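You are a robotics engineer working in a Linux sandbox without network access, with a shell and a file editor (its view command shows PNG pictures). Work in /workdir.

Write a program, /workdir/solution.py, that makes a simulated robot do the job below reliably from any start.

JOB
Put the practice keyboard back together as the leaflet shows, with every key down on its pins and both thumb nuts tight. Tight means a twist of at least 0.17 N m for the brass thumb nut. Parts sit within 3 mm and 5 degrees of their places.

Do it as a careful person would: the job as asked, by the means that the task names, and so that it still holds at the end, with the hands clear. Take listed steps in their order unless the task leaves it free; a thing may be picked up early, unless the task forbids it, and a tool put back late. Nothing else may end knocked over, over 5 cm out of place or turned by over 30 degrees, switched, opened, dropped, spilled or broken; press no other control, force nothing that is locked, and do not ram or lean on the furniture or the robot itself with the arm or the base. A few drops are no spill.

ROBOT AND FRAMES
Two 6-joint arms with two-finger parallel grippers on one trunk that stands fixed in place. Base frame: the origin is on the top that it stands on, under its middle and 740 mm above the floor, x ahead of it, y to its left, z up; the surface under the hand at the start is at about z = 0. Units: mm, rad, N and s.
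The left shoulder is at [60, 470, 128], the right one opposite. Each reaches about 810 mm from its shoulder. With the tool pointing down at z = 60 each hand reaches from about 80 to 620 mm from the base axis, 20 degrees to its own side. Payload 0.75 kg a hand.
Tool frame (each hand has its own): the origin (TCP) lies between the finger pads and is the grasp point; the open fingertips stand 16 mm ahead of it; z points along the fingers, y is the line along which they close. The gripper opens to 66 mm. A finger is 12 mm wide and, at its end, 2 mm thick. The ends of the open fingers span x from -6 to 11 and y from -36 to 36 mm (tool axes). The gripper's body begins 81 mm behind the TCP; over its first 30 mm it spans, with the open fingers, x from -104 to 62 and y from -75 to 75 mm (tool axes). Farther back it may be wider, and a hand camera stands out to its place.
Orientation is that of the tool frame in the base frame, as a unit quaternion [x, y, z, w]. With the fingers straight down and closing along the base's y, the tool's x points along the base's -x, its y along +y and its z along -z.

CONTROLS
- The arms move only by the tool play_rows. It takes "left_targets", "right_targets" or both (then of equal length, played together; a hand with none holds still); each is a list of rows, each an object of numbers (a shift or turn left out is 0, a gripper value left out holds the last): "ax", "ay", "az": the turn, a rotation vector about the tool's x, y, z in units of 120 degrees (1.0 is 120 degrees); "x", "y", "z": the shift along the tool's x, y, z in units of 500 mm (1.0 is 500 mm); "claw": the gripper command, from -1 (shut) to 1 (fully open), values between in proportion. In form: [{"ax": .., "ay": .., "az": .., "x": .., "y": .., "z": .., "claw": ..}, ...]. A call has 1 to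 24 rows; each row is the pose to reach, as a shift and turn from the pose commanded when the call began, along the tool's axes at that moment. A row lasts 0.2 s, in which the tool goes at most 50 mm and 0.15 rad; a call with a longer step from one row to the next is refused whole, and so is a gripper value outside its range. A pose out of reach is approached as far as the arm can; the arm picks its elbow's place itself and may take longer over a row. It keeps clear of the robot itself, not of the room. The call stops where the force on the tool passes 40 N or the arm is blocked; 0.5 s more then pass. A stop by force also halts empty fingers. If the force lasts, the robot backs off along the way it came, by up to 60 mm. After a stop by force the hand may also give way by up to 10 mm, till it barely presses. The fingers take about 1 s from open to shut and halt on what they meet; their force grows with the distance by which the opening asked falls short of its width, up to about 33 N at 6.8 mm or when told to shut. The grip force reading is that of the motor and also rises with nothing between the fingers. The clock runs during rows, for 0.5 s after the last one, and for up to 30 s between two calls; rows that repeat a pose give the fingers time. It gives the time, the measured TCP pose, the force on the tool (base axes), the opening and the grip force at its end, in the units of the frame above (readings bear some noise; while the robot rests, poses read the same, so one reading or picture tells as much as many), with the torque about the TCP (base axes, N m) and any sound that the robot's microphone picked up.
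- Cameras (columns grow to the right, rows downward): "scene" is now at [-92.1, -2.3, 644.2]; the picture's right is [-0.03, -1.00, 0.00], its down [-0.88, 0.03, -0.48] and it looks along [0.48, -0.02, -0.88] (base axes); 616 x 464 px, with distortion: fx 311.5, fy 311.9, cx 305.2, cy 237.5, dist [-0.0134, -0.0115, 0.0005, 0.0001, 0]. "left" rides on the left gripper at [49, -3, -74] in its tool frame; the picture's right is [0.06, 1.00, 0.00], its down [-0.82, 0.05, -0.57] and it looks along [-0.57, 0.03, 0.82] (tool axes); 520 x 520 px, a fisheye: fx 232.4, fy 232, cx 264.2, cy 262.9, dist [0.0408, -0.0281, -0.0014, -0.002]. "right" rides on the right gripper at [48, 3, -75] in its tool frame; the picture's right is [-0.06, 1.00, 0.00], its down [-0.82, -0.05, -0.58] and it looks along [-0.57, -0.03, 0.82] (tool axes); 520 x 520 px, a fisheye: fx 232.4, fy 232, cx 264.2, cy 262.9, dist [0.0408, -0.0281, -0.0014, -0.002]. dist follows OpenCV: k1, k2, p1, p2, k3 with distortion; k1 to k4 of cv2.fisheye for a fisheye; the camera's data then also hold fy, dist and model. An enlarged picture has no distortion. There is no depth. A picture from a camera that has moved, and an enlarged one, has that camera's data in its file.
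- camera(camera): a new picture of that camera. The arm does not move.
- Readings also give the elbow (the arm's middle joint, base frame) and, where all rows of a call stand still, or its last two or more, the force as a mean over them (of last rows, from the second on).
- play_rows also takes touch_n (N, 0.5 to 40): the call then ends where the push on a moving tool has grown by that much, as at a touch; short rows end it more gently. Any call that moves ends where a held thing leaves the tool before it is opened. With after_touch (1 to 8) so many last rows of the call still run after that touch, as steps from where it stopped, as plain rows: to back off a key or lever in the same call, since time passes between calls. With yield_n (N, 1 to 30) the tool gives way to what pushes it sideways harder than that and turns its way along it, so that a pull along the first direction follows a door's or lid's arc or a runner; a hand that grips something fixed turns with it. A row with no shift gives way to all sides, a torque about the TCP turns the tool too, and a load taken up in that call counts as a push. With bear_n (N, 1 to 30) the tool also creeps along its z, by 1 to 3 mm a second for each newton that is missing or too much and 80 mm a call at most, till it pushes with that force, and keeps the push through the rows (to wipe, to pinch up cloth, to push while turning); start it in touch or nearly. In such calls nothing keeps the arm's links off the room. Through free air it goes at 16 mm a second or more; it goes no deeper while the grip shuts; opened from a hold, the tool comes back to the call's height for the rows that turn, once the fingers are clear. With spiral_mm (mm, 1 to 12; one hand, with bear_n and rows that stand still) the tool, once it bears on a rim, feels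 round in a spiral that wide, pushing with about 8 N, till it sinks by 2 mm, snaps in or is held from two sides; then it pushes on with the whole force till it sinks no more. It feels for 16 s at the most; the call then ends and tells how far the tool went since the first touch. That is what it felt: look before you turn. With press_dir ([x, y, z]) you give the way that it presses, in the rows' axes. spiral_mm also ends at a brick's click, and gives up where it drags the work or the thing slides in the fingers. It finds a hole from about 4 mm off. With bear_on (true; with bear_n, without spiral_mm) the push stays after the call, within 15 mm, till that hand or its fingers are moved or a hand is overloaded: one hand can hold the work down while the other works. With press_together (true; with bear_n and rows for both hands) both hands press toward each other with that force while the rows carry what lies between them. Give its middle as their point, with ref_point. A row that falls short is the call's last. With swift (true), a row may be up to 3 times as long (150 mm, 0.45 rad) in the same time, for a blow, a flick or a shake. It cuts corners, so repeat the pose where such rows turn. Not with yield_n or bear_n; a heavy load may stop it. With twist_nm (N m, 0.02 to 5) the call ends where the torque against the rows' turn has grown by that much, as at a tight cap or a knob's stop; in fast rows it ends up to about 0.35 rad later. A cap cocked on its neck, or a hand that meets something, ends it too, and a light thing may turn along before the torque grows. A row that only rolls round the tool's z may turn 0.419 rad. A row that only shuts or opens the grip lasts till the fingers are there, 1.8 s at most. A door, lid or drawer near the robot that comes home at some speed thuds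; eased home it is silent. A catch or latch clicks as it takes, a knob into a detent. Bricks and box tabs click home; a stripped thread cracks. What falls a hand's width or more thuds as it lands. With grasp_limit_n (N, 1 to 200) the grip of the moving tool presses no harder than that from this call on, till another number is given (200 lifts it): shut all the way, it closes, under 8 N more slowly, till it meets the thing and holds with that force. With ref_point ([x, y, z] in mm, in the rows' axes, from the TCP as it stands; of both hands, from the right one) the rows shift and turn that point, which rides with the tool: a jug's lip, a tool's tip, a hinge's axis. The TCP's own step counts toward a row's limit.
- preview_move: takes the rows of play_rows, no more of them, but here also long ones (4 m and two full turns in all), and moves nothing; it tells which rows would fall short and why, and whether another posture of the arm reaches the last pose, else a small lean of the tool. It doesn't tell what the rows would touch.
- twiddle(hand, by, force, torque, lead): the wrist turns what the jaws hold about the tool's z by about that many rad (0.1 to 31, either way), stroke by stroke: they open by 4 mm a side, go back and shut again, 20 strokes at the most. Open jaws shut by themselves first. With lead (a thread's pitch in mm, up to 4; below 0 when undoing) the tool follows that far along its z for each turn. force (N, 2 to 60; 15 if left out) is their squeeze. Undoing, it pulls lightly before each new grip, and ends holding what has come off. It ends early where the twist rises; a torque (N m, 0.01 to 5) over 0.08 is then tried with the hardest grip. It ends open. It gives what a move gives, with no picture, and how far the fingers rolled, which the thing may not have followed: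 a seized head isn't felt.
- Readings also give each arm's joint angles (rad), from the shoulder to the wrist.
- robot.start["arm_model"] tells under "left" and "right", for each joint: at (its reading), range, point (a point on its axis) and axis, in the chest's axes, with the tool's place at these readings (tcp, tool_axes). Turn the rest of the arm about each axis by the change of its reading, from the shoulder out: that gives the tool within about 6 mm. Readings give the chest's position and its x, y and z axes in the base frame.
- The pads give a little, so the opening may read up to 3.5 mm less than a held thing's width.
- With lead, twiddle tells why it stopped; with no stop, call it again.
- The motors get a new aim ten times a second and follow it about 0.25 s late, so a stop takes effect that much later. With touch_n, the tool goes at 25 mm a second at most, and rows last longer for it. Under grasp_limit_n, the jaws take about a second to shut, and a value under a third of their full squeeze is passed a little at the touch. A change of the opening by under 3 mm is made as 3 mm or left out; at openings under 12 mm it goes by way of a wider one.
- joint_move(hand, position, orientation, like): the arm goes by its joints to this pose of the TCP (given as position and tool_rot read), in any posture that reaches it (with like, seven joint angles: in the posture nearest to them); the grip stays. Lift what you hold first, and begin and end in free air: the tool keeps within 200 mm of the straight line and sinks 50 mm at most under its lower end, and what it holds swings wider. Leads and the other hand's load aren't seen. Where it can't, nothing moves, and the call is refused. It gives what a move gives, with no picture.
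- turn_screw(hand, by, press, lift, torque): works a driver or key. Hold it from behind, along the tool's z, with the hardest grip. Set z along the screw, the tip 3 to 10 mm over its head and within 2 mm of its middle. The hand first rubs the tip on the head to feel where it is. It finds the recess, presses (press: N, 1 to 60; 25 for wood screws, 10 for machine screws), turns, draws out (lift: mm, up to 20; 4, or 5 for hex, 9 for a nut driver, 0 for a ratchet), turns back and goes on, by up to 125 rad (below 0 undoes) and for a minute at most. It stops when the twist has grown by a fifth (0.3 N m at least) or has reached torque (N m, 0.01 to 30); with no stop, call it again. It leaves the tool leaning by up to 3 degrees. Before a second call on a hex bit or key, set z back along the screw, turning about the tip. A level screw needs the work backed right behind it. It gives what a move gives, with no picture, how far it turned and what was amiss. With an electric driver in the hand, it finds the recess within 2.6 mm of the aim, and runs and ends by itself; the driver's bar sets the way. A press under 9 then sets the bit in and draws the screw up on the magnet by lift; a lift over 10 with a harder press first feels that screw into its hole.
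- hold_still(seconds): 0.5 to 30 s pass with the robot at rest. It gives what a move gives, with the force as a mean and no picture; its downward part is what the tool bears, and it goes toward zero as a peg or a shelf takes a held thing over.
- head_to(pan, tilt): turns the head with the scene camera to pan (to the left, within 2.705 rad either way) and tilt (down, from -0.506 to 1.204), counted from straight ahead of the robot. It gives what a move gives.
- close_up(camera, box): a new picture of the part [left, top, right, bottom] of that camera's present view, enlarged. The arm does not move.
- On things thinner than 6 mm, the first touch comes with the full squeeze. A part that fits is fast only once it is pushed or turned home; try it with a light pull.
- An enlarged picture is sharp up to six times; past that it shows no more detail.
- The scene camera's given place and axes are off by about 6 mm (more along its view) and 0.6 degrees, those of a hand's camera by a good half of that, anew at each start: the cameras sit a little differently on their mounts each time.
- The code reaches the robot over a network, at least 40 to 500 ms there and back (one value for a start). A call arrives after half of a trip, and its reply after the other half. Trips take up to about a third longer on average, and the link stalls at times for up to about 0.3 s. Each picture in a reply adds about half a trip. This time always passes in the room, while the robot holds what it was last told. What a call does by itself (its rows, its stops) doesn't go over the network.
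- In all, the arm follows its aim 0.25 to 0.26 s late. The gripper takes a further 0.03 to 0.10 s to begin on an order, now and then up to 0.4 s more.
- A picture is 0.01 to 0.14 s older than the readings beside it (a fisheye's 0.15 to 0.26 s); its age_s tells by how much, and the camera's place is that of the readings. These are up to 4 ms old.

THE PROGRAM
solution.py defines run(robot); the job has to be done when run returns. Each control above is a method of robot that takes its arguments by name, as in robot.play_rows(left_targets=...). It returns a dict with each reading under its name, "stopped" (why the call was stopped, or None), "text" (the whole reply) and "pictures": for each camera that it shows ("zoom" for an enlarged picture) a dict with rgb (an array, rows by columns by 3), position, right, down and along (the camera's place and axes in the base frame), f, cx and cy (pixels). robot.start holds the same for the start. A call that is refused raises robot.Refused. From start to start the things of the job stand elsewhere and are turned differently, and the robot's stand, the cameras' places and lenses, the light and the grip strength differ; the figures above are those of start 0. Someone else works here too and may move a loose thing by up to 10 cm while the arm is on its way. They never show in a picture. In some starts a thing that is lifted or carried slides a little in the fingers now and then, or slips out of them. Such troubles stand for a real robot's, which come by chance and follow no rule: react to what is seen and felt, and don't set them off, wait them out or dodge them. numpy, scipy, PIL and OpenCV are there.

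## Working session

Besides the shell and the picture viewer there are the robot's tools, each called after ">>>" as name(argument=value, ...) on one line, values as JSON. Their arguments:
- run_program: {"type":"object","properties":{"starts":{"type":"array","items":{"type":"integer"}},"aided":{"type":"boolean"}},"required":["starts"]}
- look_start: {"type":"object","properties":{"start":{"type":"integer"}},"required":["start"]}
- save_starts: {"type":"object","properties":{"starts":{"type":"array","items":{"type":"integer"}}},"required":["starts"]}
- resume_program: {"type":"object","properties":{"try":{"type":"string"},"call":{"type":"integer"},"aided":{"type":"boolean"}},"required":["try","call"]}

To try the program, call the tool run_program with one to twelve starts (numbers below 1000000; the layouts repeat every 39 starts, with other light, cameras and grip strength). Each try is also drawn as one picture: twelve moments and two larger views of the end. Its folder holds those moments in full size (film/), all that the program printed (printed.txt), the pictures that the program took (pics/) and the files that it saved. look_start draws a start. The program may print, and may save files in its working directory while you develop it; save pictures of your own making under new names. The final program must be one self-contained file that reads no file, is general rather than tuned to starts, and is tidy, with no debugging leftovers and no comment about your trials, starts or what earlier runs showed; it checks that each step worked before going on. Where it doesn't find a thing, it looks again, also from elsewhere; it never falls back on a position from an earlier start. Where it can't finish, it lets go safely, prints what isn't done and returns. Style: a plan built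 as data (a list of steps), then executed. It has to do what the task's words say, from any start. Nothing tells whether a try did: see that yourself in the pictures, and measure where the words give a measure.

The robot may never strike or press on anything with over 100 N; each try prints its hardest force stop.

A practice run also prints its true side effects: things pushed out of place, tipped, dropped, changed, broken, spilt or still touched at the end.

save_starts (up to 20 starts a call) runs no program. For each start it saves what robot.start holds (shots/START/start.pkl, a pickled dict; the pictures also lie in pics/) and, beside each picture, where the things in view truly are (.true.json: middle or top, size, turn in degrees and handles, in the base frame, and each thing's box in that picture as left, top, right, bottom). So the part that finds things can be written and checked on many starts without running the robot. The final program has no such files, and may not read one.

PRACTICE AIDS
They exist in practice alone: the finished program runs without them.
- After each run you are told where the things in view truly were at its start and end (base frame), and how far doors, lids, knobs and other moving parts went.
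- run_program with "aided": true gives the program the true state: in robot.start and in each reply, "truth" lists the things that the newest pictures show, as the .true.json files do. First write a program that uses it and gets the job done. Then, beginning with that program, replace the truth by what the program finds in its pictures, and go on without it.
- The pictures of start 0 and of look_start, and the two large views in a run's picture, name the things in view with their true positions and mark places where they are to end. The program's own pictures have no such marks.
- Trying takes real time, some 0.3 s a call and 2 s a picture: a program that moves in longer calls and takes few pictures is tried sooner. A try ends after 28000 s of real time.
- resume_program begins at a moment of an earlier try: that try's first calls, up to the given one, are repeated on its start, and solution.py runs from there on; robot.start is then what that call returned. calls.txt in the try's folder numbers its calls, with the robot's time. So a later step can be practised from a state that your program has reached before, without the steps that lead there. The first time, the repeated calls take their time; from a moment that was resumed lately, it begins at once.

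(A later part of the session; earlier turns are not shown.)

```bash
cd /workdir && cat src/c_parts.py src/cg_grip.py
```

```text
# --------------------------------------------------------------- the parts
# The frame's origin lies on the table under the middle of the balance pin row; its x runs from the
# key fronts to the key tails and its y toward the low notes.  A key's origin is the lower end of its
# balance hole, any other part's the middle of its underside; x runs along each part.

PITCH = 23.5
TAILS = ([PITCH + PITCH * 3 / 5 * (4.5 - i) for i in range(5)]
         + [PITCH - PITCH * 4 / 7 * (i + 0.5) for i in range(7)] + [-3.5 * PITCH])
WHITE_NOTES, BLACK_NOTES = (0, 2, 4, 5, 7, 9, 11, 12), (1, 3, 6, 8, 10)
DOTS = ('red', 'orange', 'yellow', 'leaf', 'teal', 'blue', 'purple', 'pink')
MAT_TOP, BASE_TOP, KEY_SEAT, KEY_HEIGHT, PIN_TOP = 8.0, 28.0, 39.8, 20.0, 77.5
SIDE_Y, CHEEK_X, DOWEL_TOP, SLAT_X, SLOT_TOP = 107.0, -67.0, 56.0, -135.9, 43.7
STUD_X, POST_TOP, STUD_TOP, RAIL_HEIGHT, NUT_HEIGHT = 29.9, 64.5, 88.9, 8.0, 12.5


def frame_shape():
    solids = [box((-145.7, 96.3), (-121.1, 121.1), (16, BASE_TOP), 'walnut', sharp=0.4),
              box((-135, 86), (-111, 111), (0, 16), 'pit', sharp=0),
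              box((-124, -53.5), (-94.1, 94.1), (BASE_TOP, 31), 'felt'),
              box((-3.9, 6.1), (-94, 94), (BASE_TOP, KEY_SEAT), 'wood'),
              box((70.1, 90.1), (-94, 94), (BASE_TOP, 39.6), 'green')]
    solids += [rod(0, y, 1.6, (KEY_SEAT, PIN_TOP - 1.5), 'steel', sharp=0.4) for y in TAILS]
    solids += [rod(-104, (3.5 - i) * PITCH, 1.6, (31, 45), 'steel', sharp=0.2) for i in range(8)]
    solids += [rod(-66, TAILS[note], 1.6, (31, 45), 'steel', sharp=0.2) for note in BLACK_NOTES]
    for s in (1, -1):
        wall, end = sorted((97.4 * s, 111.5 * s)), sorted((106 * s, 111.5 * s))
        solids += [rod(STUD_X, s * SIDE_Y, 5.65, (BASE_TOP, POST_TOP), 'brass'),
                   rod(STUD_X, s * SIDE_Y, 2.35, (POST_TOP, STUD_TOP), 'brass'),
                   rod(CHEEK_X - 36, s * SIDE_Y, 3, (BASE_TOP, DOWEL_TOP - 2), 'dowel'),
                   rod(CHEEK_X + 36, s * SIDE_Y, 3, (BASE_TOP, DOWEL_TOP - 2), 'dowel'),
                   box((SLAT_X - 7.4, SLAT_X - 4.5), wall, (BASE_TOP, SLOT_TOP), 'brass', sharp=0.6),
                   box((SLAT_X + 4.5, SLAT_X + 7.4), wall, (BASE_TOP, SLOT_TOP), 'brass', sharp=0.6),
                   box((SLAT_X - 4.5, SLAT_X + 4.5), end, (BASE_TOP, SLOT_TOP), 'brass', sharp=0.6)]
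    return Shape(solids)


def key_tail(half, start):
    return [box((start, 92), (-half, half), (0, KEY_HEIGHT), 'wood'),
            box((-3.05, 3.05), (-2.22, 2.22), (KEY_HEIGHT, KEY_HEIGHT + 0.02), 'hole', sharp=2),
            box((-3.05, 3.05), (-2.22, 2.22), (-0.02, 0), 'hole', sharp=2),
            box((62.3, 89.7), (-4.85, 4.85), (KEY_HEIGHT, 26.6), 'lead', sharp=0.25)]


def white_key_shape(index):
    note = WHITE_NOTES[index]
    head = (3.5 - index) * PITCH - TAILS[note]
    half = ((PITCH if note == 12 else PITCH * 3 / 5 if note < 5 else PITCH * 4 / 7) - 1) / 2
    return Shape(key_tail(half, -10.1) + [
        box((-80, -10.1), (-half, half), (0, KEY_HEIGHT), 'ivory', 'wood'),
        box((-128, -80), (head - 11.25, head + 11.25), (0, KEY_HEIGHT), 'ivory', 'wood'),
        rod(-110.1, head, 8.35, (KEY_HEIGHT, KEY_HEIGHT + 0.05), DOTS[index], sharp=2)])


def black_key_shape():
    return Shape(key_tail(6.2, -12) + [
        box((-78, -12), (-6.2, 6.2), (0, 10.8), 'wood'),
        box((-78, -12), (-6.2, 6.2), (10.8, 21.5), 'ebony'),
        box((-76, -13), (-5, 5), (21.5, 31), 'ebony', sharp=0.6)])


def bored(solid, holes, radius):
    """A solid with dark through holes at these x."""
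    top = solid.corners[..., 2].max()
    return Shape([solid] + [rod(x, 0, radius, z, 'pit', sharp=2) for x in holes for z in ((top, top + 0.02), (-0.02, 0))])


FRAME = frame_shape()
WHITE_KEYS = [white_key_shape(i) for i in range(8)]
BLACK_KEY = black_key_shape()
CHEEK = bored(box((-59, 59), (-11, 11), (0, 34), 'walnut'), (-36, 36), 3.45)
SLAT = Shape([box((-105, 105), (-4, 4), (0, 26), 'walnut')])
RAIL = bored(box((-116, 116), (-9, 9), (0, RAIL_HEIGHT), 'crimson'), (-SIDE_Y, SIDE_Y), 3.5)
MAT = Shape([box((-172, 172), (-429.5, 429.5), (0, MAT_TOP), 'mat', 'wood')])
TRAY = Shape([box((x, x + 2), (-111, 111), (MAT_TOP, 13), 'wood', sharp=0) for x in (-161, -146)])
LEAFLET = Shape([box((0, 170), (-211, 211), (0, 268), 'paper', sharp=0, taper=((149, 160), (-211, 211)))])
NUT = bored(rod(0, 0, 11.6, (0, NUT_HEIGHT), 'brass'), (0,), 3.05)


class Kind:
    """One sort of part: its model, where and how deep the fingers may take it, and the turns that leave it alike."""

    def __init__(self, name, shape, stations=(), depths=(), alike=(), spacing=6, turn_step=4):
        self.name, self.shape, self.stations, self.depths, self.turn_step = name, shape, stations, depths, turn_step
        self.round = shape.round[0]
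        self.alike = [pose(shape.middle, R) @ pose(-shape.middle) for R in (np.eye(3), *alike)]
        self.patches, self.skin = shape.patches(spacing), shape.skin(spacing)
        names, counts = np.unique(self.patches[2], return_counts=True)
        self.paints = names[counts > 0.08 * counts.sum()]


HALF_TURNS = [turn(axis, 180) for axis in (Z, X, Y)]
NUT_TURNS = [turn(Z, a) @ R for R in (np.eye(3), turn(X, 180)) for a in range(0, 360, 30)][1:]
KEY_FRAME = Kind('key frame', FRAME, spacing=12, turn_step=6)
KEYS = [Kind(f'white key {name}', shape, (-40, -28, -62, 25, 45), (12, 7))
        for name, shape in zip(('C', 'D', 'E', 'F', 'G', 'A', 'B', 'top C'), WHITE_KEYS)]
BLACK = Kind('black key', BLACK_KEY, (-40, -28, -62, 25, 45), (8.5,))
CHEEKS = Kind('cheek', CHEEK, (0, -18, 18, -36, 36), (12, 8), HALF_TURNS, turn_step=6)
FRONT_SLAT = Kind('front slat', SLAT, (0, -25, 25, -50, 50), (12, 6), HALF_TURNS, turn_step=3)
RED_RAIL = Kind('red rail', RAIL, (0, -25, 25, -50, 50), (6.5,), HALF_TURNS[:1], turn_step=3)
NUTS = Kind('thumb nut', NUT, (0,), (8,), NUT_TURNS, spacing=2.5, turn_step=15)

# Where a part belongs in the frame, and how high above that its underside meets its pins, dowels, slots or studs.
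Place = namedtuple('Place', 'name kind pose entry')


def key_place(kind, note, name=None):
    return Place(name or kind.name, kind, pose((0, TAILS[note], KEY_SEAT)), PIN_TOP - KEY_SEAT)


WHITE_PLACES = [key_place(kind, note) for kind, note in zip(KEYS, WHITE_NOTES)]
BLACK_PLACES = [key_place(BLACK, note, f'black key {name} sharp') for note, name in zip(BLACK_NOTES, 'CDFGA')]
SIDES = (('left', SIDE_Y), ('right', -SIDE_Y))
CHEEK_PLACES = [Place(f'{side} cheek', CHEEKS, pose((CHEEK_X, y, BASE_TOP)), DOWEL_TOP - BASE_TOP) for side, y in SIDES]
SLAT_PLACE = Place('front slat', FRONT_SLAT, pose((SLAT_X, 0, BASE_TOP), turn(Z, 90)), SLOT_TOP - BASE_TOP)
RAIL_PLACE = Place('red rail', RED_RAIL, pose((STUD_X, 0, POST_TOP), turn(Z, 90)), STUD_TOP - POST_TOP)
NUT_PLACES = [Place(f'{side} thumb nut', NUTS, pose((STUD_X, y, POST_TOP + RAIL_HEIGHT)), STUD_TOP - POST_TOP - RAIL_HEIGHT)
              for side, y in SIDES]
PLACES = WHITE_PLACES + BLACK_PLACES + CHEEK_PLACES + [SLAT_PLACE, RAIL_PLACE] + NUT_PLACES


# -------------------------------------------------------------- the gripper
# In the tool frame.  A finger's origin lies on the tool's axis when the fingers are shut.

TIP = np.array([2.5, 0.0, 16.0])
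OPEN = 66.0


def finger_shape(s):
    tip, mid, root = (((x0, x1), (s * y0, s * y1)) for x0, x1, y0, y1 in
                      ((-3, 8, 0.5, 2.6), (-22, 17.7, 5, 24), (-31, 28, 6, 31)))
    return Shape([box(*mid, (-34, 16), 'robot', taper=tip),
                  box(*root, (-52, -34), 'robot', sharp=0, taper=mid),
                  box(*root, (-84, -52), 'robot', sharp=0)])


FINGERS = {s: finger_shape(s) for s in (1, -1)}
PALM = Shape([box((-32, 32), (-76, 76), (-112, -81), 'robot', sharp=0),
              box((-106, -30), (-26, 26), (-142, -88), 'robot', sharp=0),
              box((-32, 32), (-32, 32), (-215, -112), 'robot', sharp=0)])
LENS = Shape([box((30, 64), (-13, 13), (-102, -74), 'robot', sharp=0)])
FINGER_SKIN = {s: np.vstack([shape.skin(12), shape.skin(3)[shape.skin(3)[:, 2] > -6]]) for s, shape in FINGERS.items()}
PALM_SKIN = np.vstack([PALM.skin(20), LENS.skin(13)])
STAND = Shape([rod(0, 0, 53, (0, 30), 'robot', sharp=0),
               box((-36, 36), (-36, 36), (30, 400), 'robot', sharp=0, taper=((-110, -40), (-30, 30))),
               rod(60, 470, 108, (0, 25), 'robot', sharp=0), rod(60, -470, 108, (0, 25), 'robot', sharp=0),
               rod(60, 470, 72, (25, 170), 'robot', sharp=0), rod(60, -470, 72, (25, 170), 'robot', sharp=0)])


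def gripper(T, gap):
    """The bodies of a gripper at the pose T."""
    return [(FINGERS[s], T @ pose(s * gap / 2 * Y)) for s in (1, -1)] + [(PALM, T), (LENS, T)]


def gripper_skin(gap):
    return np.vstack([FINGER_SKIN[s] + s * gap / 2 * Y for s in (1, -1)] + [PALM_SKIN])


def clearance(points, bodies, far=25.0):
    """Least distance, up to far, from these points to the bodies and the table."""
    low, high = points.min(0) - far, points.max(0) + far
    least = min(far, points[:, 2].min())
    for shape, T in bodies:
        corners = apply(T, shape.corners)
        if np.all(corners.min(0) < high) and np.all(corners.max(0) > low):
            least = min(least, shape.distance(apply(inv(T), points), far).min())
    return least
```

```bash
cd /workdir && cat src/d_fit.py src/e_kin.py src/g_arm.py
```

```text
# ------------------------------------------------------------ edge fitting

RANDOM = np.random.default_rng(0)


class Edges:
    """The edge samples that one view should show of the world's first bodies, with the contrast across each."""

    def __init__(self, view, world, bodies, pitch=5.0, limit=900):
        self.view = view
        eye = view.T[:3, 3]
        found = []
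        for index, (shape, T) in enumerate(world[:bodies]):
            points, facing = shape.edge_points(apply(inv(T), eye))
            pixels = view.project(apply(T, points))
            keep = np.flatnonzero(facing & view.shows(pixels, 4))
            cell = (pixels[keep] // pitch).astype(np.int64)
            tag = ((shape.owner[keep] * 16 + shape.edge[keep]) * 512 + cell[:, 0]) * 512 + cell[:, 1]
            keep = keep[np.unique(tag, return_index=True)[1]]
            found.append((np.full(len(keep), index), keep, shape.owner[keep], apply(T, points[keep]),
                          shape.along[keep] @ T[:3, :3].T, shape.sharp[shape.owner[keep]]))
        body, sample, owner, points, along, sharp = (np.concatenate(column) for column in zip(*found))
        keep = np.sort(RANDOM.permutation(len(body))[:3 * limit])
        body, sample, owner, points, along, sharp = (c[keep] for c in (body, sample, owner, points, along, sharp))
        pixels = view.project(points)
        tangent = unit(view.project(points + 0.2 * along) - pixels)
        normal = tangent[:, ::-1] * [-1, 1]
        sides = view.rays(np.concatenate([pixels - 1.2 * normal, pixels + 1.2 * normal]))
        depth, met, solid, colour = (a.reshape(2, len(body), *a.shape[1:]) for a in trace(world, eye, sides))
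        distance = np.linalg.norm(points - eye, axis=1)
        slack = 1.0 + 5 * distance / view.f[0]
        own = (met == body) & (solid == owner)
        contrast = colour[1] - colour[0]
        strength = np.linalg.norm(contrast, axis=1)
        good = own.any(0) & (own | (depth > distance - slack)).all(0) & (depth > distance - 3 * slack).all(0) & (strength > 0.2)
        keep = np.flatnonzero(good)
        keep = np.sort(keep[RANDOM.permutation(len(keep))[:limit]])
        self.body, self.sample, self.points, self.pixels = body[keep], sample[keep], points[keep], pixels[keep]
        self.tangent, self.normal, self.sharp = tangent[keep], normal[keep], sharp[keep]
        self.contrast, self.strength = unit(contrast[keep]), strength[keep]
        self.scale = distance[keep] / view.f[0]
        self.slope = np.stack([np.sum((view.project(self.points + 0.1 * axis) - self.pixels) * self.normal, 1) * 10
                               for axis in np.eye(3)], 1)

    def __len__(self):
        return len(self.body)

    def jacobian(self, pivot):
        """Pixels that each sample moves across its edge for a step of its body."""
        return np.hstack([self.slope, np.cross(self.points - pivot, self.slope)])

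    def profiles(self, reach):
        """Contrast of the expected kind at each whole pixel across each edge, out to reach."""
        if not len(self):
            return np.zeros((0, 2 * reach + 1))
        offsets = np.arange(-reach - 1, reach + 2)
        line = self.pixels[:, None] + offsets[None, :, None] * self.normal[:, None]
        colours = sum(self.view.colours(line + t * self.tangent[:, None]) for t in (-1.3, 0, 1.3)) / 3
        change = colours[:, 2:] - colours[:, :-2]
        along = np.maximum(np.einsum('nsc,nc->ns', change, self.contrast), 0)
        likeness = along / (np.linalg.norm(change, axis=2) + 1e-3)
        return along * likeness ** 2 * self.view.shows(line[:, 1:-1], 1)

    def support(self, profiles):
        """Profiles as a share, from 0 to 1, of a convincing edge."""
        return 1 - np.exp(-(profiles / (0.05 + 0.1 * self.strength[:, None])) ** 1.5)

    def match(self, reach):
        """Offset in pixels to the picture's edge at each sample, and how convincing it is."""
        profiles = self.profiles(reach + 1)
        left, mid, right = profiles[:, :-2], profiles[:, 1:-1], profiles[:, 2:]
        offsets = np.arange(-reach, reach + 1)
        merit = np.sqrt(mid) * ((mid >= left) & (mid > right)) / (1 + (offsets / (0.6 * reach)) ** 2)
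        rows, best = np.arange(len(self)), merit.argmax(1)
        a, b, c = left[rows, best], mid[rows, best], right[rows, best]
        fine = np.clip(0.5 * (c - a) / np.maximum(2 * b - a - c, 1e-6), -0.5, 0.5)
        return offsets[best] + fine, self.support(b[:, None])[:, 0] * (merit[rows, best] > 0)


def search_step(edge_sets, pivot, sigma, rounds=6, count=500):
    """The step within the spread sigma that lays most samples on edges, by a shrinking random search."""
    J = np.vstack([e.jacobian(pivot) for e in edge_sets]) * sigma
    reach = int(np.clip(2.5 * np.percentile(np.linalg.norm(J, axis=1), 80), 4, 70))
    support = np.vstack([e.support(e.profiles(reach)) * e.sharp[:, None] for e in edge_sets]).astype(np.float32)
    support[:, [0, -1]] = 0
    base = np.arange(len(J))[:, None] * support.shape[1]
    steps, width = np.zeros((1, 6)), 1.0
    for _ in range(rounds):
        blur = max(0.7, 0.1 * reach * width)
        soft = cv2.GaussianBlur(cv2.dilate(support, np.ones((1, 2 * int(blur / 2) + 1))), (2 * int(2.5 * blur) + 1, 1), blur)
        parents = steps[RANDOM.integers(len(steps), size=count)]
        steps = np.vstack([steps, parents + width * RANDOM.normal(size=(count, 6))])
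        at = np.clip(np.rint(J @ steps.T) + reach, 0, 2 * reach).astype(int)
        merit = soft.ravel()[base + at].mean(0)
        merit *= 1 - 0.006 * np.sum(steps ** 2, 1)
        steps = steps[np.argsort(-merit)[:12]]
        width *= 0.52
    return steps[0] * sigma


Fit = namedtuple('Fit', 'motion score count covariance')


def fit(views, moved, still, sigma, pivot, searches=1, limit=700, reaches=(5, 3, 2, 2)):
    """The motion that lays the edges of the moved bodies, taken as one, on those of the pictures.

    sigma is the spread of that motion about the pivot.  The score is the share of the edges that were found.
    """
    total = np.zeros(6)

    def edges_now(most):
        placed = [(shape, nudged(T, total, pivot)) for shape, T in moved] + still
        return [e for e in (Edges(view, placed + view.grippers, len(moved), limit=most) for view in views) if len(e)]

    def advanced(step):
        return np.r_[total[:3] + step[:3], turn_vector(turn(step[3:]) @ turn(total[3:]))]

    score, count, covariance = 0.0, 0, np.diag(sigma ** 2)
    for attempt in range(searches):
        sets = edges_now(min(limit, 400 // len(views)))
        if sets:
            total = advanced(search_step(sets, pivot + total[:3], sigma * 0.4 ** attempt))
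    for reach in reaches:
        sets = edges_now(limit)
        if not sets:
            break
        J = np.vstack([e.jacobian(pivot + total[:3]) for e in sets])
        offset, belief = (np.concatenate(c) for c in zip(*(e.match(reach) for e in sets)))
        sharp = np.concatenate([e.sharp for e in sets])
        noise = np.concatenate([np.hypot(0.45, 0.12 / e.scale) for e in sets])
        step = np.zeros(6)
        for tolerance in (0.7 * reach, 0.4 * reach, 0.25 * reach, 0.25 * reach):
            miss = offset - J @ step
            weight = sharp * belief / (1 + (miss / np.maximum(tolerance, noise)) ** 2) ** 2 / noise ** 2 / 6
            information = J.T @ (J * weight[:, None]) + np.diag(sigma ** -2.0)
            step = np.linalg.solve(information, J.T @ (weight * offset) - total / sigma ** 2)
        total = advanced(step)
        miss = offset - J @ step
        score = np.sum(sharp * belief * np.exp(-0.5 * (miss / (2 * noise)) ** 2)) / np.sum(sharp)
        count, covariance = len(J), np.linalg.inv(information)
    return Fit(nudged(np.eye(4), total, pivot), score, count, covariance)


def best_fit(views, moved, still, sigma, pivot, enough, tries):
    """The best of up to so many fits, each with a search of its own; ends at a score that is enough."""
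    best = Fit(np.eye(4), 0.0, 0, np.diag(sigma ** 2))
    for attempt in range(tries):
        result = fit(views, moved, still, sigma * (1 + 0.25 * attempt), pivot, searches=2 + (attempt > 0))
        if result.count >= 12 and result.score > best.score:
            best = result
        if best.score > enough:
            break
    return best


# -------------------------------------------------------------- kinematics

JOINTS = [0, 1, 3, 4, 5, 6]
DOWN = np.diag([-1.0, 1.0, -1.0])


def about_y(angle):
    c, s = np.cos(angle), np.sin(angle)
    return np.array([[c, 0, s], [0, 1, 0], [-s, 0, c]])


def about_z(angle):
    c, s = np.cos(angle), np.sin(angle)
    return np.array([[c, -s, 0], [s, c, 0], [0, 0, 1]])


class Chain:
    """Kinematics of one arm as its motors read it: waist, shoulder, elbow, forearm roll, wrist and roll."""

    def __init__(self, start, side):
        model = start['arm_model'][side]
        points, at = np.array(model['point'])[JOINTS], np.array(model['at'])[JOINTS]
        self.side, self.sign = side, 1 if side == 'left' else -1
        self.range = np.array(model['range'])[JOINTS]
        self.shoulder = points[1] + start['chest position']
        self.upper, self.fore, self.hand = np.linalg.norm(np.diff([*points[[1, 2, 4]], model['tcp']], axis=0), axis=1)
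        rise = points[2] - points[1]
        self.crook = np.arctan2(rise @ about_z(-self.sign * at[0])[:, 0], rise[2]) - at[1]

    def forward(self, q):
        """The tool's pose, and the points and axes of the joints."""
        waist = about_z(-self.sign * q[0])
        elbow = self.shoulder + self.upper * (waist @ about_y(q[1] + self.crook))[:, 2]
        fore = waist @ about_y(q[1] + q[2]) @ about_z(-self.sign * q[3])
        wrist = elbow + self.fore * fore[:, 2]
        R = fore @ about_y(q[4]) @ about_z(-self.sign * q[5])
        points = np.array([self.shoulder, self.shoulder, elbow, wrist, wrist, wrist])
        axes = np.array([-self.sign * Z, waist[:, 1], waist[:, 1], -self.sign * fore[:, 2], fore[:, 1], -self.sign * R[:, 2]])
        return pose(wrist + self.hand * R[:, 2], R), points, axes

    def pose(self, q):
        return self.forward(q)[0]

    def jacobian(self, q):
        T, points, axes = self.forward(q)
        return T, np.vstack([np.cross(axes, T[:3, 3] - points).T, axes.T])

    def solve(self, T, near=None):
        """Joint angles for a tool pose with the elbow up and the wrist bent down, or None beyond reach."""
        to_wrist = T[:3, 3] - self.hand * T[:3, 2] - self.shoulder
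        span = np.linalg.norm(to_wrist)
        cos = (span ** 2 - self.upper ** 2 - self.fore ** 2) / (2 * self.upper * self.fore)
        if abs(cos) > 1:
            return None
        bend, swing = np.arccos(cos), np.arctan2(to_wrist[1], to_wrist[0])
        lean = np.arccos(to_wrist[2] / span) - np.arctan2(self.fore * np.sin(bend), self.upper + self.fore * cos)
        W = (about_z(swing) @ about_y(lean + bend)).T @ T[:3, :3]
        q = np.array([-self.sign * swing, lean - self.crook, bend + self.crook, -self.sign * np.arctan2(W[1, 2], W[0, 2]),
                      np.arccos(np.clip(W[2, 2], -1, 1)), -self.sign * np.arctan2(W[2, 1], -W[2, 0])])
        if near is not None:
            q[[3, 5]] += 2 * np.pi * np.rint((near - q)[[3, 5]] / (2 * np.pi))
        return q

    def room(self, q):
        """How far in rad the joints are from a limit, a straight elbow or a straight wrist."""
        if q is None:
            return -1.0
        return min(np.min(q - self.range[:, 0]), np.min(self.range[:, 1] - q), q[2] - self.crook, q[4] - 0.15)

    def angles(self, reply):
        """Joint angles from a reading, sharpened by the finer reading of the tool's place."""
        q = np.array(reply[self.side + '_joint angles'])[JOINTS]
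        T, J = self.jacobian(q)
        seen = pose(reply[self.side + '_position'], Rotation.from_quat(reply[self.side + '_tool_rot']).as_matrix())
        weight = np.r_[[1 / 0.1] * 3, [1 / 0.0007] * 3]
        A = np.vstack([J * weight[:, None], np.eye(6) / 0.0004])
        return q + np.linalg.lstsq(A, np.r_[step_between(T, seen) * weight, np.zeros(6)], rcond=None)[0]


# ----------------------------------------------------------------- the arms

ERROR_SPREAD = np.r_[[0.04] * 6, 8, 8, spread(3.5, 0.4)]
EASING = (1, 1, 1, 0.7, 0.45, 0.25, 0.12, 0.06, 0.03, 0, 0)
UP = Z


class Trouble(Exception):
    """Something went otherwise than planned; the step may be tried again."""


class Arm:
    """One arm: its readings, their calibrated errors, and moves that allow for the friction in its joints.

    q are the joint angles as read and aim those last commanded.  Poses are true ones, in the bench's world.
    """

    def __init__(self, robot, side):
        self.robot, self.side, self.chain = robot, side, Chain(robot.start, side)
        self._read(robot.start)
        self.aim = self.q - self._sag(self.q)
        self.mount = inv(self.chain.pose(self.q)) @ View(robot.start['pictures'][side]).T
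        self.errors, self.sightings = np.zeros(len(ERROR_SPREAD)), []
        self.friction = np.array([5.5, 14, 10, 3, 4, 6]) / 1000

    def _read(self, reply):
        self.q, self.gap = self.chain.angles(reply), reply[self.side + '_finger_gap']
        self.reply = reply

    def _sag(self, q):
        """How far the joints hang below their command."""
        points = self.chain.forward(q)[1]
        return np.array([0, np.hypot(*(points[3] - points[1])[:2]) / 24000, np.hypot(*(points[3] - points[2])[:2]) / 30000, 0, 0, 0])

    def pose(self, q=None, errors=None):
        errors = self.errors if errors is None else errors
        return shifted(self.chain.pose((self.q if q is None else q) + errors[:6]), np.r_[errors[6:8], 0])

    def eye(self, q=None, errors=None):
        """The pose of the hand's camera."""
        errors = self.errors if errors is None else errors
        return self.pose(q, errors) @ nudged(self.mount, errors[8:], self.mount[:3, 3])

    def solve(self, T):
        """The readings at which the tool has this pose, or None beyond reach."""
        q = self.chain.solve(shifted(T, -np.r_[self.errors[6:8], 0]))
        return None if q is None else (q - self.errors[:6] + np.pi) % (2 * np.pi) - np.pi

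    def room(self, T):
        return self.chain.room(self.solve(T))

    def learn(self, eye, pivot):
        """Improves the errors of the joints, the base and the camera's mount with the camera's true pose just now."""
        self.sightings.append((self.q, eye, pivot))

        def misses(x):
            steps = [step_between(self.eye(q, x * ERROR_SPREAD), T, point) for q, T, point in self.sightings]
            return np.r_[(steps / spread(0.3, 0.12)).ravel(), x]

        result = least_squares(misses, self.errors / ERROR_SPREAD, loss='soft_l1', f_scale=2.0)
        self.errors = result.x * ERROR_SPREAD
        log('learn', self.side, 'rms %.2f' % np.sqrt(np.mean(result.fun ** 2)), self.errors[:6] * 1000, self.errors[6:11], np.degrees(self.errors[11:]))  # dbg

    def call(self, control, **arguments):
        """Runs a control of the robot after which the command is known only from the readings."""
        self._read(control(**arguments))
        self.aim = self.q - self._sag(self.q)
        return self.reply

    def play(self, aims, **options):
        """Plays these joint commands, with as many rows between them as their distance needs."""
        path = [self.aim]
        for aim in aims:
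            start, count = path[-1], 0
            while True:
                count += 1
                steps = np.linspace(start, aim, count + 1)
                poses = [self.chain.pose(q) for q in steps]
                if all(np.all(np.array(apart(a, b)) < (40, 8)) for a, b in zip(poses, poses[1:])):
                    break
                count += count // 3
            path += list(steps[1:])
        for done in range(1, len(path), 24):
            origin, rows = inv(self.chain.pose(self.aim)), []
            for aim in path[done:done + 24]:
                D = origin @ self.chain.pose(aim)
                values = np.r_[D[:3, 3] / 500, turn_vector(D[:3, :3]) / np.radians(120)]
                rows.append(dict(zip(('x', 'y', 'z', 'ax', 'ay', 'az'), values.tolist())))
            if self.call(self.robot.play_rows, **{self.side + '_targets': rows}, **options)['stopped']:
                log('STOP', self.side, self.reply['stopped'], self.reply['text'][:300])  # dbg
                raise Trouble(f"the {self.side} arm was stopped: {self.reply['stopped']}")
            self.aim = aim

    def follow(self, path):
        """Goes roughly through these joint angles."""
        self.play([q - self._sag(q) for q in (*path, path[-1], path[-1])])

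    def _checked(self, T):
        q = self.solve(T)
        if self.chain.room(q) < 0:
            raise Trouble(f'a pose is out of the reach of the {self.side} arm')
        return q

    def settle(self, T, back=UP, within=0.3, passes=3):
        """Comes to rest at T after a run-up from the direction back.

        Each joint then leans on its friction in the way that it will go on, so that the tool holds its line.
        """
        goal = self._checked(T)
        away = np.linalg.lstsq(self.chain.jacobian(goal + self.errors[:6])[1], np.r_[8 * back, 0, 0, 0], rcond=None)[0]
        way = np.where(np.abs(away) > 1e-4, -np.sign(away), 1)
        lag = self._sag(goal) - way * self.friction
        for _ in range(passes):
            self.play([goal - lag + share * (away - way * (2.4 * self.friction + 0.003)) for share in EASING])
            self.aim = self.q - lag
            miss = step_between(T, self.pose())
            log('  settle', self.side, miss[:3], np.degrees(miss[3:]), (self.q - goal) * 1000, 'F', self.reply[self.side + '_ft_force'])  # dbg
            if max(np.linalg.norm(miss[:3]), 80 * np.linalg.norm(miss[3:])) < within:
                break

    def glide(self, T, stride=5.0, **options):
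        """Goes to T in a straight line; joints that turn back first take up their friction."""
        start = self.pose()
        shares = np.linspace(0, 1, int(apart(start, T)[0] / stride) + 2)[1:-1]
        last = 1 - shares[-1] if len(shares) else 1
        path = [self._checked(blend(start, T, share)) for share in (*shares, 1 - last / 2, 1 - last / 5, 1, 1)]
        moves = path[-1] - self.q
        held = self.q - self.aim - self._sag(self.q)
        lag = np.where(np.abs(moves) > 0.0007, -np.sign(moves) * self.friction, held)
        self.play([q - self._sag(q) - lag for q in (self.q, *path)], **options)
        log('  glide', self.side, step_between(T, self.pose())[:3], np.degrees(step_between(T, self.pose())[3:]), (self.q - path[-1]) * 1000, 'F', self.reply[self.side + '_ft_force'])  # dbg

    def feel_friction(self):
        """Measures how far each joint trails its command, by coming to the same command from both sides."""
        aim, ends = self.aim, []
        for way in (1, -1):
            self.play([aim - way * share * np.array([0.03, 0.05, 0.04, 0.03, 0.03, 0.03]) for share in EASING])
            ends.append(self.q)
        self.friction = np.clip((ends[1] - ends[0]) / 2, 0.3 * self.friction, 2 * self.friction)
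        self.aim = self.q - self._sag(self.q) - self.friction
        log('friction', self.side, self.friction * 1000, 'aim change', (self.aim - aim) * 1000)  # dbg

    def grip(self, gap):
        """Opens the fingers to this gap, or shuts them with all their force."""
        claw = float(np.clip(2 * gap / OPEN - 1, -1, 1))
        self._read(self.robot.play_rows(**{self.side + '_targets': [{'claw': claw}] * 3}))
        log('  grip', self.side, round(gap, 1), self.gap, self.reply[self.side + '_grasp_force'], self.reply['stopped'])  # dbg
```

```bash
cd /workdir && cat src/f_find.py src/h_bench.py
```

```text
# ------------------------------------------------------------ finding parts

WORK_AREA = ((-20, 660), (-620, 620))
TONES = np.array([[1 / 3, 1, 0], [1 / 3, -1, 1], [1 / 3, 0, -1]])
UPRIGHT, OVERTURNED = [np.eye(3)], [turn(X, 180)]
ON_ITS_SIDE = [turn(X, 90), turn(X, -90)]
SURE = 0.55


def mosaic(pictures, f=900.0):
    """One view from several enlarged pictures of a camera at rest."""
    tiles = [View(picture) for picture in pictures]
    span = np.vstack([(np.array([0 * t.size, t.size]) - 0.5 - t.c) / t.f for t in tiles])
    c, size = -span.min(0) * f, (np.ptp(span, axis=0) * f).astype(int)
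    rgb = np.zeros((size[1], size[0], 3), np.uint8)
    for t in tiles:
        cv2.warpAffine(t.rgb, np.c_[np.diag(f / t.f), c - t.c * f / t.f], tuple(size), rgb, cv2.INTER_LINEAR,
                       cv2.BORDER_TRANSPARENT)
    return View(dict(pictures[0], rgb=rgb, f=f, cx=c[0], cy=c[1]))


def likeness(tones, wanted, slack=1.0):
    """From 0 to 1: how well brightness and hue, as TONES gives them, match."""
    miss = np.square(tones - wanted)
    hue = 0.07 + 0.1 * np.hypot(wanted[..., 1], wanted[..., 2])
    return np.exp(-0.5 * (miss[..., 0] / 0.09 + (miss[..., 1] + miss[..., 2]) / hue ** 2) / slack ** 2)


def paint_tones(names, light=1.0):
    return (np.log(np.array([PAINT[name] for name in names]) * np.reshape(light, (-1, 1)) + 14) @ TONES).astype(np.float32)


def ground_under(points, world):
    """Height of the highest body, or of the table, at each point's place."""
    eye = np.r_[points[:, :2].mean(0), 1e6]
    rays = unit(points * [1, 1, 0] - eye)
    depth = np.min([np.full(len(points), np.inf)] + [shape.hit(apply(inv(T), eye), rays @ T[:3, :3])[0] for shape, T in world], 0)
    return np.where(np.isfinite(depth), eye[2] + depth * rays[:, 2], 0)


def resting(kind, T, supports):
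    """The pose in which a part comes to rest when it is let down from T onto these bodies."""
    for _ in range(2):
        points, weight = apply(T, kind.skin), apply(T, kind.shape.middle * [0, 0, 1])
        arms = np.c_[np.ones(len(points)), points[:, :2] - weight[:2]]
        need = ground_under(points, supports) - points[:, 2]
        low = need > need.max() - 40
        lift, along_x, along_y = linprog([1, 0, 0], -arms[low], -need[low], bounds=[(None, None), (-0.3, 0.3), (-0.3, 0.3)]).x
        T = nudged(T, np.array([0, 0, lift, along_y, -along_x, 0]), weight)
    return T


class Finder:
    """Searches one view for parts, among what the known world doesn't explain."""

    def __init__(self, view, world):
        self.view, self.world, self.eye = view, list(world), view.T[:3, 3]
        self.mat = [body for body in world if body[0] is MAT]
        self.cell = max(1, int(view.f[0] / 400))
        self.pixels = np.stack(np.meshgrid(*(np.arange(0, n, self.cell) for n in view.size)), -1)
        self.tones = (view.log[::self.cell, ::self.cell] @ TONES).astype(np.float32)
        self.depth, self.expected = np.zeros(self.pixels.shape[:2]), np.zeros_like(self.tones)
        body = self._expect(np.s_[:, :])
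        self.plain = np.zeros(body.shape, np.float32)
        if self.mat:
            width = int(45 * view.f[0] / self.cell / self.eye[2]) * 2 + 1
            around = cv2.medianBlur(np.ascontiguousarray(view.rgb[::self.cell, ::self.cell]), min(width, 151))
            self.plain = likeness(self.tones, (np.log(around + 14.0) @ TONES).astype(np.float32), 0.8)
        on_mat = np.isin(body, [i for i, (shape, _) in enumerate(world) if shape is MAT])
        if on_mat.sum() > 500:
            self.tones -= np.median(self.tones[on_mat], 0) - paint_tones(['mat'])
        else:
            middle = np.all(np.abs(view.on_level(self.pixels, 0)[..., :2] - [310, 0]) < [200, 400], -1)
            self.tones -= np.median(self.tones[middle], 0) - paint_tones(['mat', 'mat', 'table']).mean(0)
        self.taken = (body >= 0) & ~on_mat
        self._explain()

    def _expect(self, window):
        size = self.depth[window].shape
        rays = np.array_split(self.view.rays(self.pixels[window].reshape(-1, 2)), size[0] * size[1] // 20000 + 1)
        depth, body, _, colour = map(np.concatenate, zip(*(trace(self.world + self.view.grippers, self.eye, part) for part in rays)))
        self.depth[window], self.expected[window] = depth.reshape(size), (colour @ TONES).reshape(*size, 3)
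        return body.reshape(size)

    def _explain(self):
        taken = cv2.dilate(self.taken.astype(np.uint8), np.ones((3, 3))) > 0
        self.familiar = np.maximum(likeness(self.tones, self.expected, 2.0), taken)
        self.explained = np.maximum(self.plain, np.where(taken, 0.3 + 0.7 * likeness(self.tones, self.expected, 2.0),
                                                         likeness(self.tones, self.expected, 0.8)))

    def learn(self, shape, T):
        """Adds a body to what is known."""
        self.world.append((shape, T))
        cells = np.maximum(self.view.project(apply(T, shape.corners)) // self.cell, 0).astype(int)
        window = np.s_[max(cells[:, 1].min() - 4, 0):cells[:, 1].max() + 5, max(cells[:, 0].min() - 4, 0):cells[:, 0].max() + 5]
        if self.depth[window].size:
            self.taken[window] |= self._expect(window) == len(self.world) - 1
            self._explain()

    def _cells(self, points):
        pixels = self.view.project(points)
        cells = np.clip(np.rint(pixels / self.cell).astype(int), 0, np.array(self.depth.shape[::-1]) - 1)
        return (cells[..., 1], cells[..., 0]), self.view.shows(pixels)

    def _evidence(self, points, normals, paints):
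        """For patches of some guesses: their likeness, how much they speak for a new part, and whether they are in view."""
        cells, shown = self._cells(points)
        sight = self.eye - points
        distance = np.linalg.norm(sight, axis=-1)
        shown &= (np.sum(sight * normals, -1) > 0.2 * distance) & (self.depth[cells] > distance - 8)
        up = normals[..., 2] > 0.7
        wanted = np.where(up[..., None], paint_tones(paints), paint_tones(paints, SIDE_SHADE))
        like, old = likeness(self.tones[cells], wanted, np.where(up & (paints != 'brass'), 1.15, 1.9)), self.explained[cells]
        return like, (0.1 + 0.9 * like) * (1 - old) - old * (1 - like), shown

    def guesses(self, kind, rest, count):
        """The likeliest poses for a part of this kind that lies on one of its faces."""
        points, normals, paints = kind.patches
        outward = RANDOM.permutation(np.flatnonzero(normals @ rest[2] > -0.7))[:300]
        points = (points - kind.shape.middle) @ rest.T
        height = kind.shape.middle @ rest[2] - (kind.shape.corners @ rest[2]).min()
        pitch = 8 if kind is KEY_FRAME else 3
        spots = np.stack(np.meshgrid(*(np.arange(lo, hi, pitch) for lo, hi in WORK_AREA), 0.0), -1).reshape(-1, 3)
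        spots[:, 2] = ground_under(spots, self.mat) + height
        odd = np.max([likeness(self.tones, tone, 1.9) for light in (1, SIDE_SHADE) for tone in paint_tones(kind.paints, light)], 0)
        odd = cv2.morphologyEx((odd * (1 - self.explained) > 0.35).astype(np.uint8), cv2.MORPH_OPEN, np.ones((2, 2)))
        cells, shown = self._cells(spots)
        spots = spots[shown & (cv2.dilate(odd, np.ones((11, 11)))[cells] > 0)].astype(np.float32)
        turns = np.array([turn(Z, a) for a in np.arange(0, 360, kind.turn_step)], np.float32)
        spot, which = (a.ravel() for a in np.indices((len(spots), len(turns))))
        for used, kept in ((12, 60000), (40, 6000), (300, 6000)):
            chosen = outward[:used]
            offsets, facing = (np.einsum('tij,nj->tni', turns, a) for a in (points[chosen], normals[chosen] @ rest.T))
            merit = np.zeros(len(spot))
            for part in np.array_split(np.arange(len(spot)), len(spot) * used // 200000 + 1):
                _, news, shown = self._evidence(spots[spot[part], None] + offsets[which[part]], facing[which[part]], paints[chosen])
                merit[part] = np.sum(news * shown, 1) / (shown.sum(1) + 0.1 * len(chosen))
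            best = np.argsort(-merit)[:kept]
            spot, which, merit = spot[best], which[best], merit[best]
        found = []
        while len(spot) and len(found) < count and merit[0] > 0.03:
            R = turns[which[0]].astype(float) @ rest
            found.append(pose(spots[spot[0]] - R @ kind.shape.middle, R))
            close = np.linalg.norm(spots[spot] - spots[spot[0]], axis=1) < 14
            close &= turns[which, :, 0] @ turns[which[0], :, 0] > (-2 if kind.round and abs(rest[2, 2]) > 0.5 else 0.9)
            spot, which, merit = spot[~close], which[~close], merit[~close]
        return found

    def judge(self, kind, T):
        """Fits a guess to the edges; gives the pose and a merit that counts edges, colours and surroundings."""
        middle, doubt = apply(T, kind.shape.middle), spread((6, 6, 5), (0.6, 0.6, 3))
        if kind is not KEY_FRAME:
            T = resting(kind, T, self.mat)
            rise = apply(T, kind.shape.middle)[2] - middle[2]
            T = resting(kind, shifted(T, (self.eye - middle) * [1, 1, 0] * rise / (self.eye - middle)[2]), self.mat)
            middle, doubt = apply(T, kind.shape.middle), spread((3, 3, 2), (2, 2, 12 if kind.round else 2.5))
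        result = fit([self.view], [(kind.shape, T)], self.world, doubt, middle, searches=2, limit=400)
        T = result.motion @ T
        points, normals, paints = kind.patches
        like, news, shown = self._evidence(apply(T, points), normals @ T[:3, :3].T, paints)
        if result.count < 12 or shown.sum() < 0.12 * len(shown) or not self._dot_agrees(kind, T):
            return T, 0.0
        self.debug = (result.score, result.count, like[shown].mean(), news[shown].mean(), self._stands_out(kind, T))  # dbg
        return T, result.score * np.sqrt(like[shown].mean() * self._stands_out(kind, T)) * np.clip(news[shown].mean() / 0.1, 0, 1)

    def _stands_out(self, kind, T):
        """How much of the picture just around a part shows the table, the mat or known bodies."""
        if not self.mat:
            return 1.0
        outline = np.zeros(self.depth.shape, np.uint8)
        cv2.fillConvexPoly(outline, cv2.convexHull(np.rint(self.view.project(apply(T, kind.skin)) / self.cell).astype(np.int32)), 1)
        ring = cv2.dilate(outline, np.ones((13, 13))) > cv2.dilate(outline, np.ones((5, 5)))
        return self.familiar[ring].mean() if ring.any() else 0.0

    def _dot_agrees(self, kind, T):
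        dots = [solid for solid in kind.shape.solids if solid.top in DOTS]
        if not dots or unit(self.eye - T[:3, 3]) @ T[:3, 2] < 0.3:
            return True
        ring = dots[0].corners.mean((0, 1, 2)) + [r * turn(Z, a)[0] for r in (3, 5, 6.5) for a in range(0, 360, 20)]
        hue = unit(self.tones[self._cells(apply(T, ring))[0]].mean(0)[1:] - paint_tones(['ivory'])[0, 1:])
        agreement = unit(paint_tones(DOTS)[:, 1:] - paint_tones(['ivory'])[0, 1:]) @ hue
        return agreement[DOTS.index(dots[0].top)] > agreement.max() - 0.03

    def find(self, kind, rests, tries):
        """The likeliest pose of one more part of this kind, and its merit."""
        best = None, 0.0
        for rest in rests:
            for guess in self.guesses(kind, rest, tries):
                best = max(best, self.judge(kind, guess), key=lambda found: found[1])
                if best[1] > SURE:
                    return best
        return best


# ---------------------------------------------------------------- the bench

TRAVEL_HEIGHT = 120.0
MAT_AT, LEAFLET_AT = pose((-65, 0, 0)), pose((128, 0, 0))


class Part:
    """A part and what is known of it: it lies somewhere, is in a hand, or sits in the frame.

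    at is its pose in the world, in its holder's tool frame or, once it has a place, in the key frame.
    """

    def __init__(self, bench, kind):
        self.bench, self.kind = bench, kind
        self.at = self.holder = self.place = None
        self.width, self.wrong_spots = 0.0, []

    def _base(self):
        return self.holder.pose() if self.holder else self.bench.frame if self.place else np.eye(4)

    @property
    def T(self):
        return self._base() @ self.at

    @property
    def body(self):
        return self.kind.shape, self.T

    @property
    def middle(self):
        return apply(self.T, self.kind.shape.middle)

    def put(self, T, holder=None, place=None):
        self.holder, self.place = holder, place
        self.at = None if T is None else inv(self._base()) @ T

    def move(self, motion):
        self.put(motion @ self.T, self.holder, self.place)


class Bench:
    """The robot's picture of the table, with the ways to look at it and to move about over it."""

    def __init__(self, robot):
        self.robot = robot
        self.arms = [Arm(robot, side) for side in ('left', 'right')]
        self.parts = [Part(self, place.kind) for place in PLACES]
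        self.frame, self.scene_error = None, np.eye(4)
        self.fixtures = [(STAND, np.eye(4))]

    def other(self, arm):
        return self.arms[arm is self.arms[0]]

    def held_by(self, arm):
        return next((part for part in self.parts if part.holder is arm), None)

    def keyboard(self, without=None):
        """The frame and the parts that sit in it."""
        if self.frame is None:
            return []
        return [(FRAME, self.frame)] + [part.body for part in self.parts if part.place and part is not without]

    def surroundings(self, without=None):
        return self.fixtures + [part.body for part in self.parts if part.at is not None and not part.place and part is not without]

    def world(self, without=None):
        return self.keyboard(without) + self.surroundings(without)

    def grippers(self, *arms):
        return [body for arm in arms or self.arms for body in gripper(arm.pose(), arm.gap)]

    # ---- pictures

    def look(self, arm):
        view = View(self.robot.camera(camera=arm.side)['pictures'][arm.side])
        view.T, view.grippers = arm.eye(), self.grippers()
        return view

    def overview(self):
        """The work area as the head camera sees it, enlarged, with the hands out of the way."""
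        for arm in self.arms:
            self.park(arm)
        self.robot.head_to(pan=0, tilt=0.98)
        whole = View(self.robot.camera(camera='scene')['pictures']['scene'])
        outline = whole.project([(x, y, 0) for x in WORK_AREA[0] for y in (*WORK_AREA[1], 0)])
        low, high = np.maximum(outline.min(0), 0), np.minimum(outline.max(0), whole.size)
        size = (high - low) / [3, 2]
        boxes = [np.r_[np.maximum(low + size * cell - 8, 0), np.minimum(low + size * np.add(cell, 1) + 8, whole.size)]
                 for cell in np.ndindex(3, 2)]
        view = mosaic([self.robot.close_up(camera='scene', box=box.tolist())['pictures']['zoom'] for box in boxes])
        view.T, view.grippers = self.scene_error @ view.T, self.grippers()
        return view

    def sight_frame(self, view, doubt=spread(1.5, 0.4), without=None):
        """Measures the frame's pose anew from a picture."""
        frame, *seated = self.keyboard(without)
        pivot = apply(self.frame, FRAME.middle)
        rest = self.surroundings() + ([without.body] if without and without.place else [])
        rough = best_fit([view], [frame] + seated, rest, doubt, pivot, 0.5, 4)
        if rough.score < 0.3:
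            log('sight_frame failed %.2f' % rough.score)  # dbg
            keep('frame', view, self.world())  # dbg
            raise Trouble('the frame is not where it was')
        self.frame = rough.motion @ self.frame
        frame, *rest = self.world()
        fine = fit([view], [frame], rest, spread(0.7, 0.3), pivot, searches=0, reaches=(3, 2, 2))
        self.frame = fine.motion @ self.frame
        log('  frame %.2f %.2f' % (rough.score, fine.score), fine.count, step_between(np.eye(4), fine.motion @ rough.motion, pivot) * [1, 1, 1, 57.3, 57.3, 57.3])  # dbg

    def sight(self, views, part, doubt, tries=3):
        """Measures a part's pose anew from pictures; gives the share of its edges that were found."""
        result = best_fit(views, [part.body], self.world(part), doubt, part.middle, 0.55, tries)
        log('  sight', part.kind.name, '%.2f' % result.score, result.count, step_between(np.eye(4), result.motion, part.middle) * [1, 1, 1, 57.3, 57.3, 57.3], 'sd', np.sqrt(np.diag(result.covariance)) * [1, 1, 1, 57.3, 57.3, 57.3])  # dbg
        if result.score > 0.3:
            part.move(result.motion)
        keep('sight', views[-1], [part.body] + self.world(part))  # dbg
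        return result.score

    # ---- moving about

    def skin(self, arm):
        """Points all over a hand and what it holds, in its tool frame."""
        part = self.held_by(arm)
        return np.vstack([gripper_skin(arm.gap)] + ([apply(part.at, part.kind.skin)] if part else []))

    def _raised(self, arm, q, height):
        """Joint angles like q, with the hand and its load at least this high, drawn in as far as that needs."""
        T = arm.pose(q)
        T = shifted(T, max(0, height - apply(T, self.skin(arm))[:, 2].min()) * Z)
        inward = unit((arm.chain.shoulder - T[:3, 3]) * [1, 1, 0])
        for drawn in range(0, 200, 10):
            raised = arm.solve(shifted(T, drawn * inward))
            if raised is not None and raised[2] > min(q[2], arm.chain.crook + 0.35):
                raised[[3, 5]] += 2 * np.pi * np.rint((q - raised)[[3, 5]] / (2 * np.pi))
                return np.clip(raised, *(arm.chain.range + [0.05, -0.05]).T)
        return q

    def _margin(self, arm, path, skin, bodies):
        """The least clearance along a path, beyond what is wanted there; less is wanted close to its ends."""
        poses = [arm.pose(q) for a, b in zip(path, path[1:]) for q in np.linspace(a, b, int(np.abs(b - a).max() / 0.07) + 4)]
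        found = np.array([clearance(apply(T, skin), bodies) for T in poses])
        ends = [found[end] - 2 + 0.15 * np.array([np.sum(apart(T, poses[end])) for T in poses]) for end in (0, -1)]
        return np.min(found - np.minimum(np.minimum(*ends), 18))

    def travel(self, arm, T):
        """Takes a hand to about this pose by a way that keeps it and its load clear of everything."""
        goal = arm.solve(T)
        if arm.chain.room(goal) < 0:
            raise Trouble(f'a pose is out of the reach of the {arm.side} arm')
        skin, bodies = self.skin(arm), self.world(self.held_by(arm)) + self.grippers(self.other(arm))
        paths = [[]] if np.all(np.array(apart(arm.pose(), T)) < (90, 40)) and np.abs(goal - arm.q).max() < 1 else []
        aside = arm.solve(pose((260, 330 * arm.chain.sign, 260), DOWN))
        for height in TRAVEL_HEIGHT + np.array([0, 50, 110]):
            out, back = self._raised(arm, arm.q, height), self._raised(arm, goal, height)
            paths += [[out, back], [out, np.r_[aside[:5], out[5]], np.r_[aside[:5], back[5]], back]]
        best = -np.inf, None
        for via in paths:
            best = max(best, (self._margin(arm, [arm.q, *via, goal], skin, bodies), via), key=first)
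            if best[0] >= 0:
                break
        log('  travel', arm.side, T[:3, 3].round(), 'via', len(best[1]), 'margin %.1f' % best[0], 'q', goal)  # dbg
        arm.follow([*best[1], goal])

    def park(self, arm):
        T = pose((280, 470 * arm.chain.sign, 280), DOWN)
        if apart(arm.pose(), T)[0] > 40:
            self.travel(arm, T)
```

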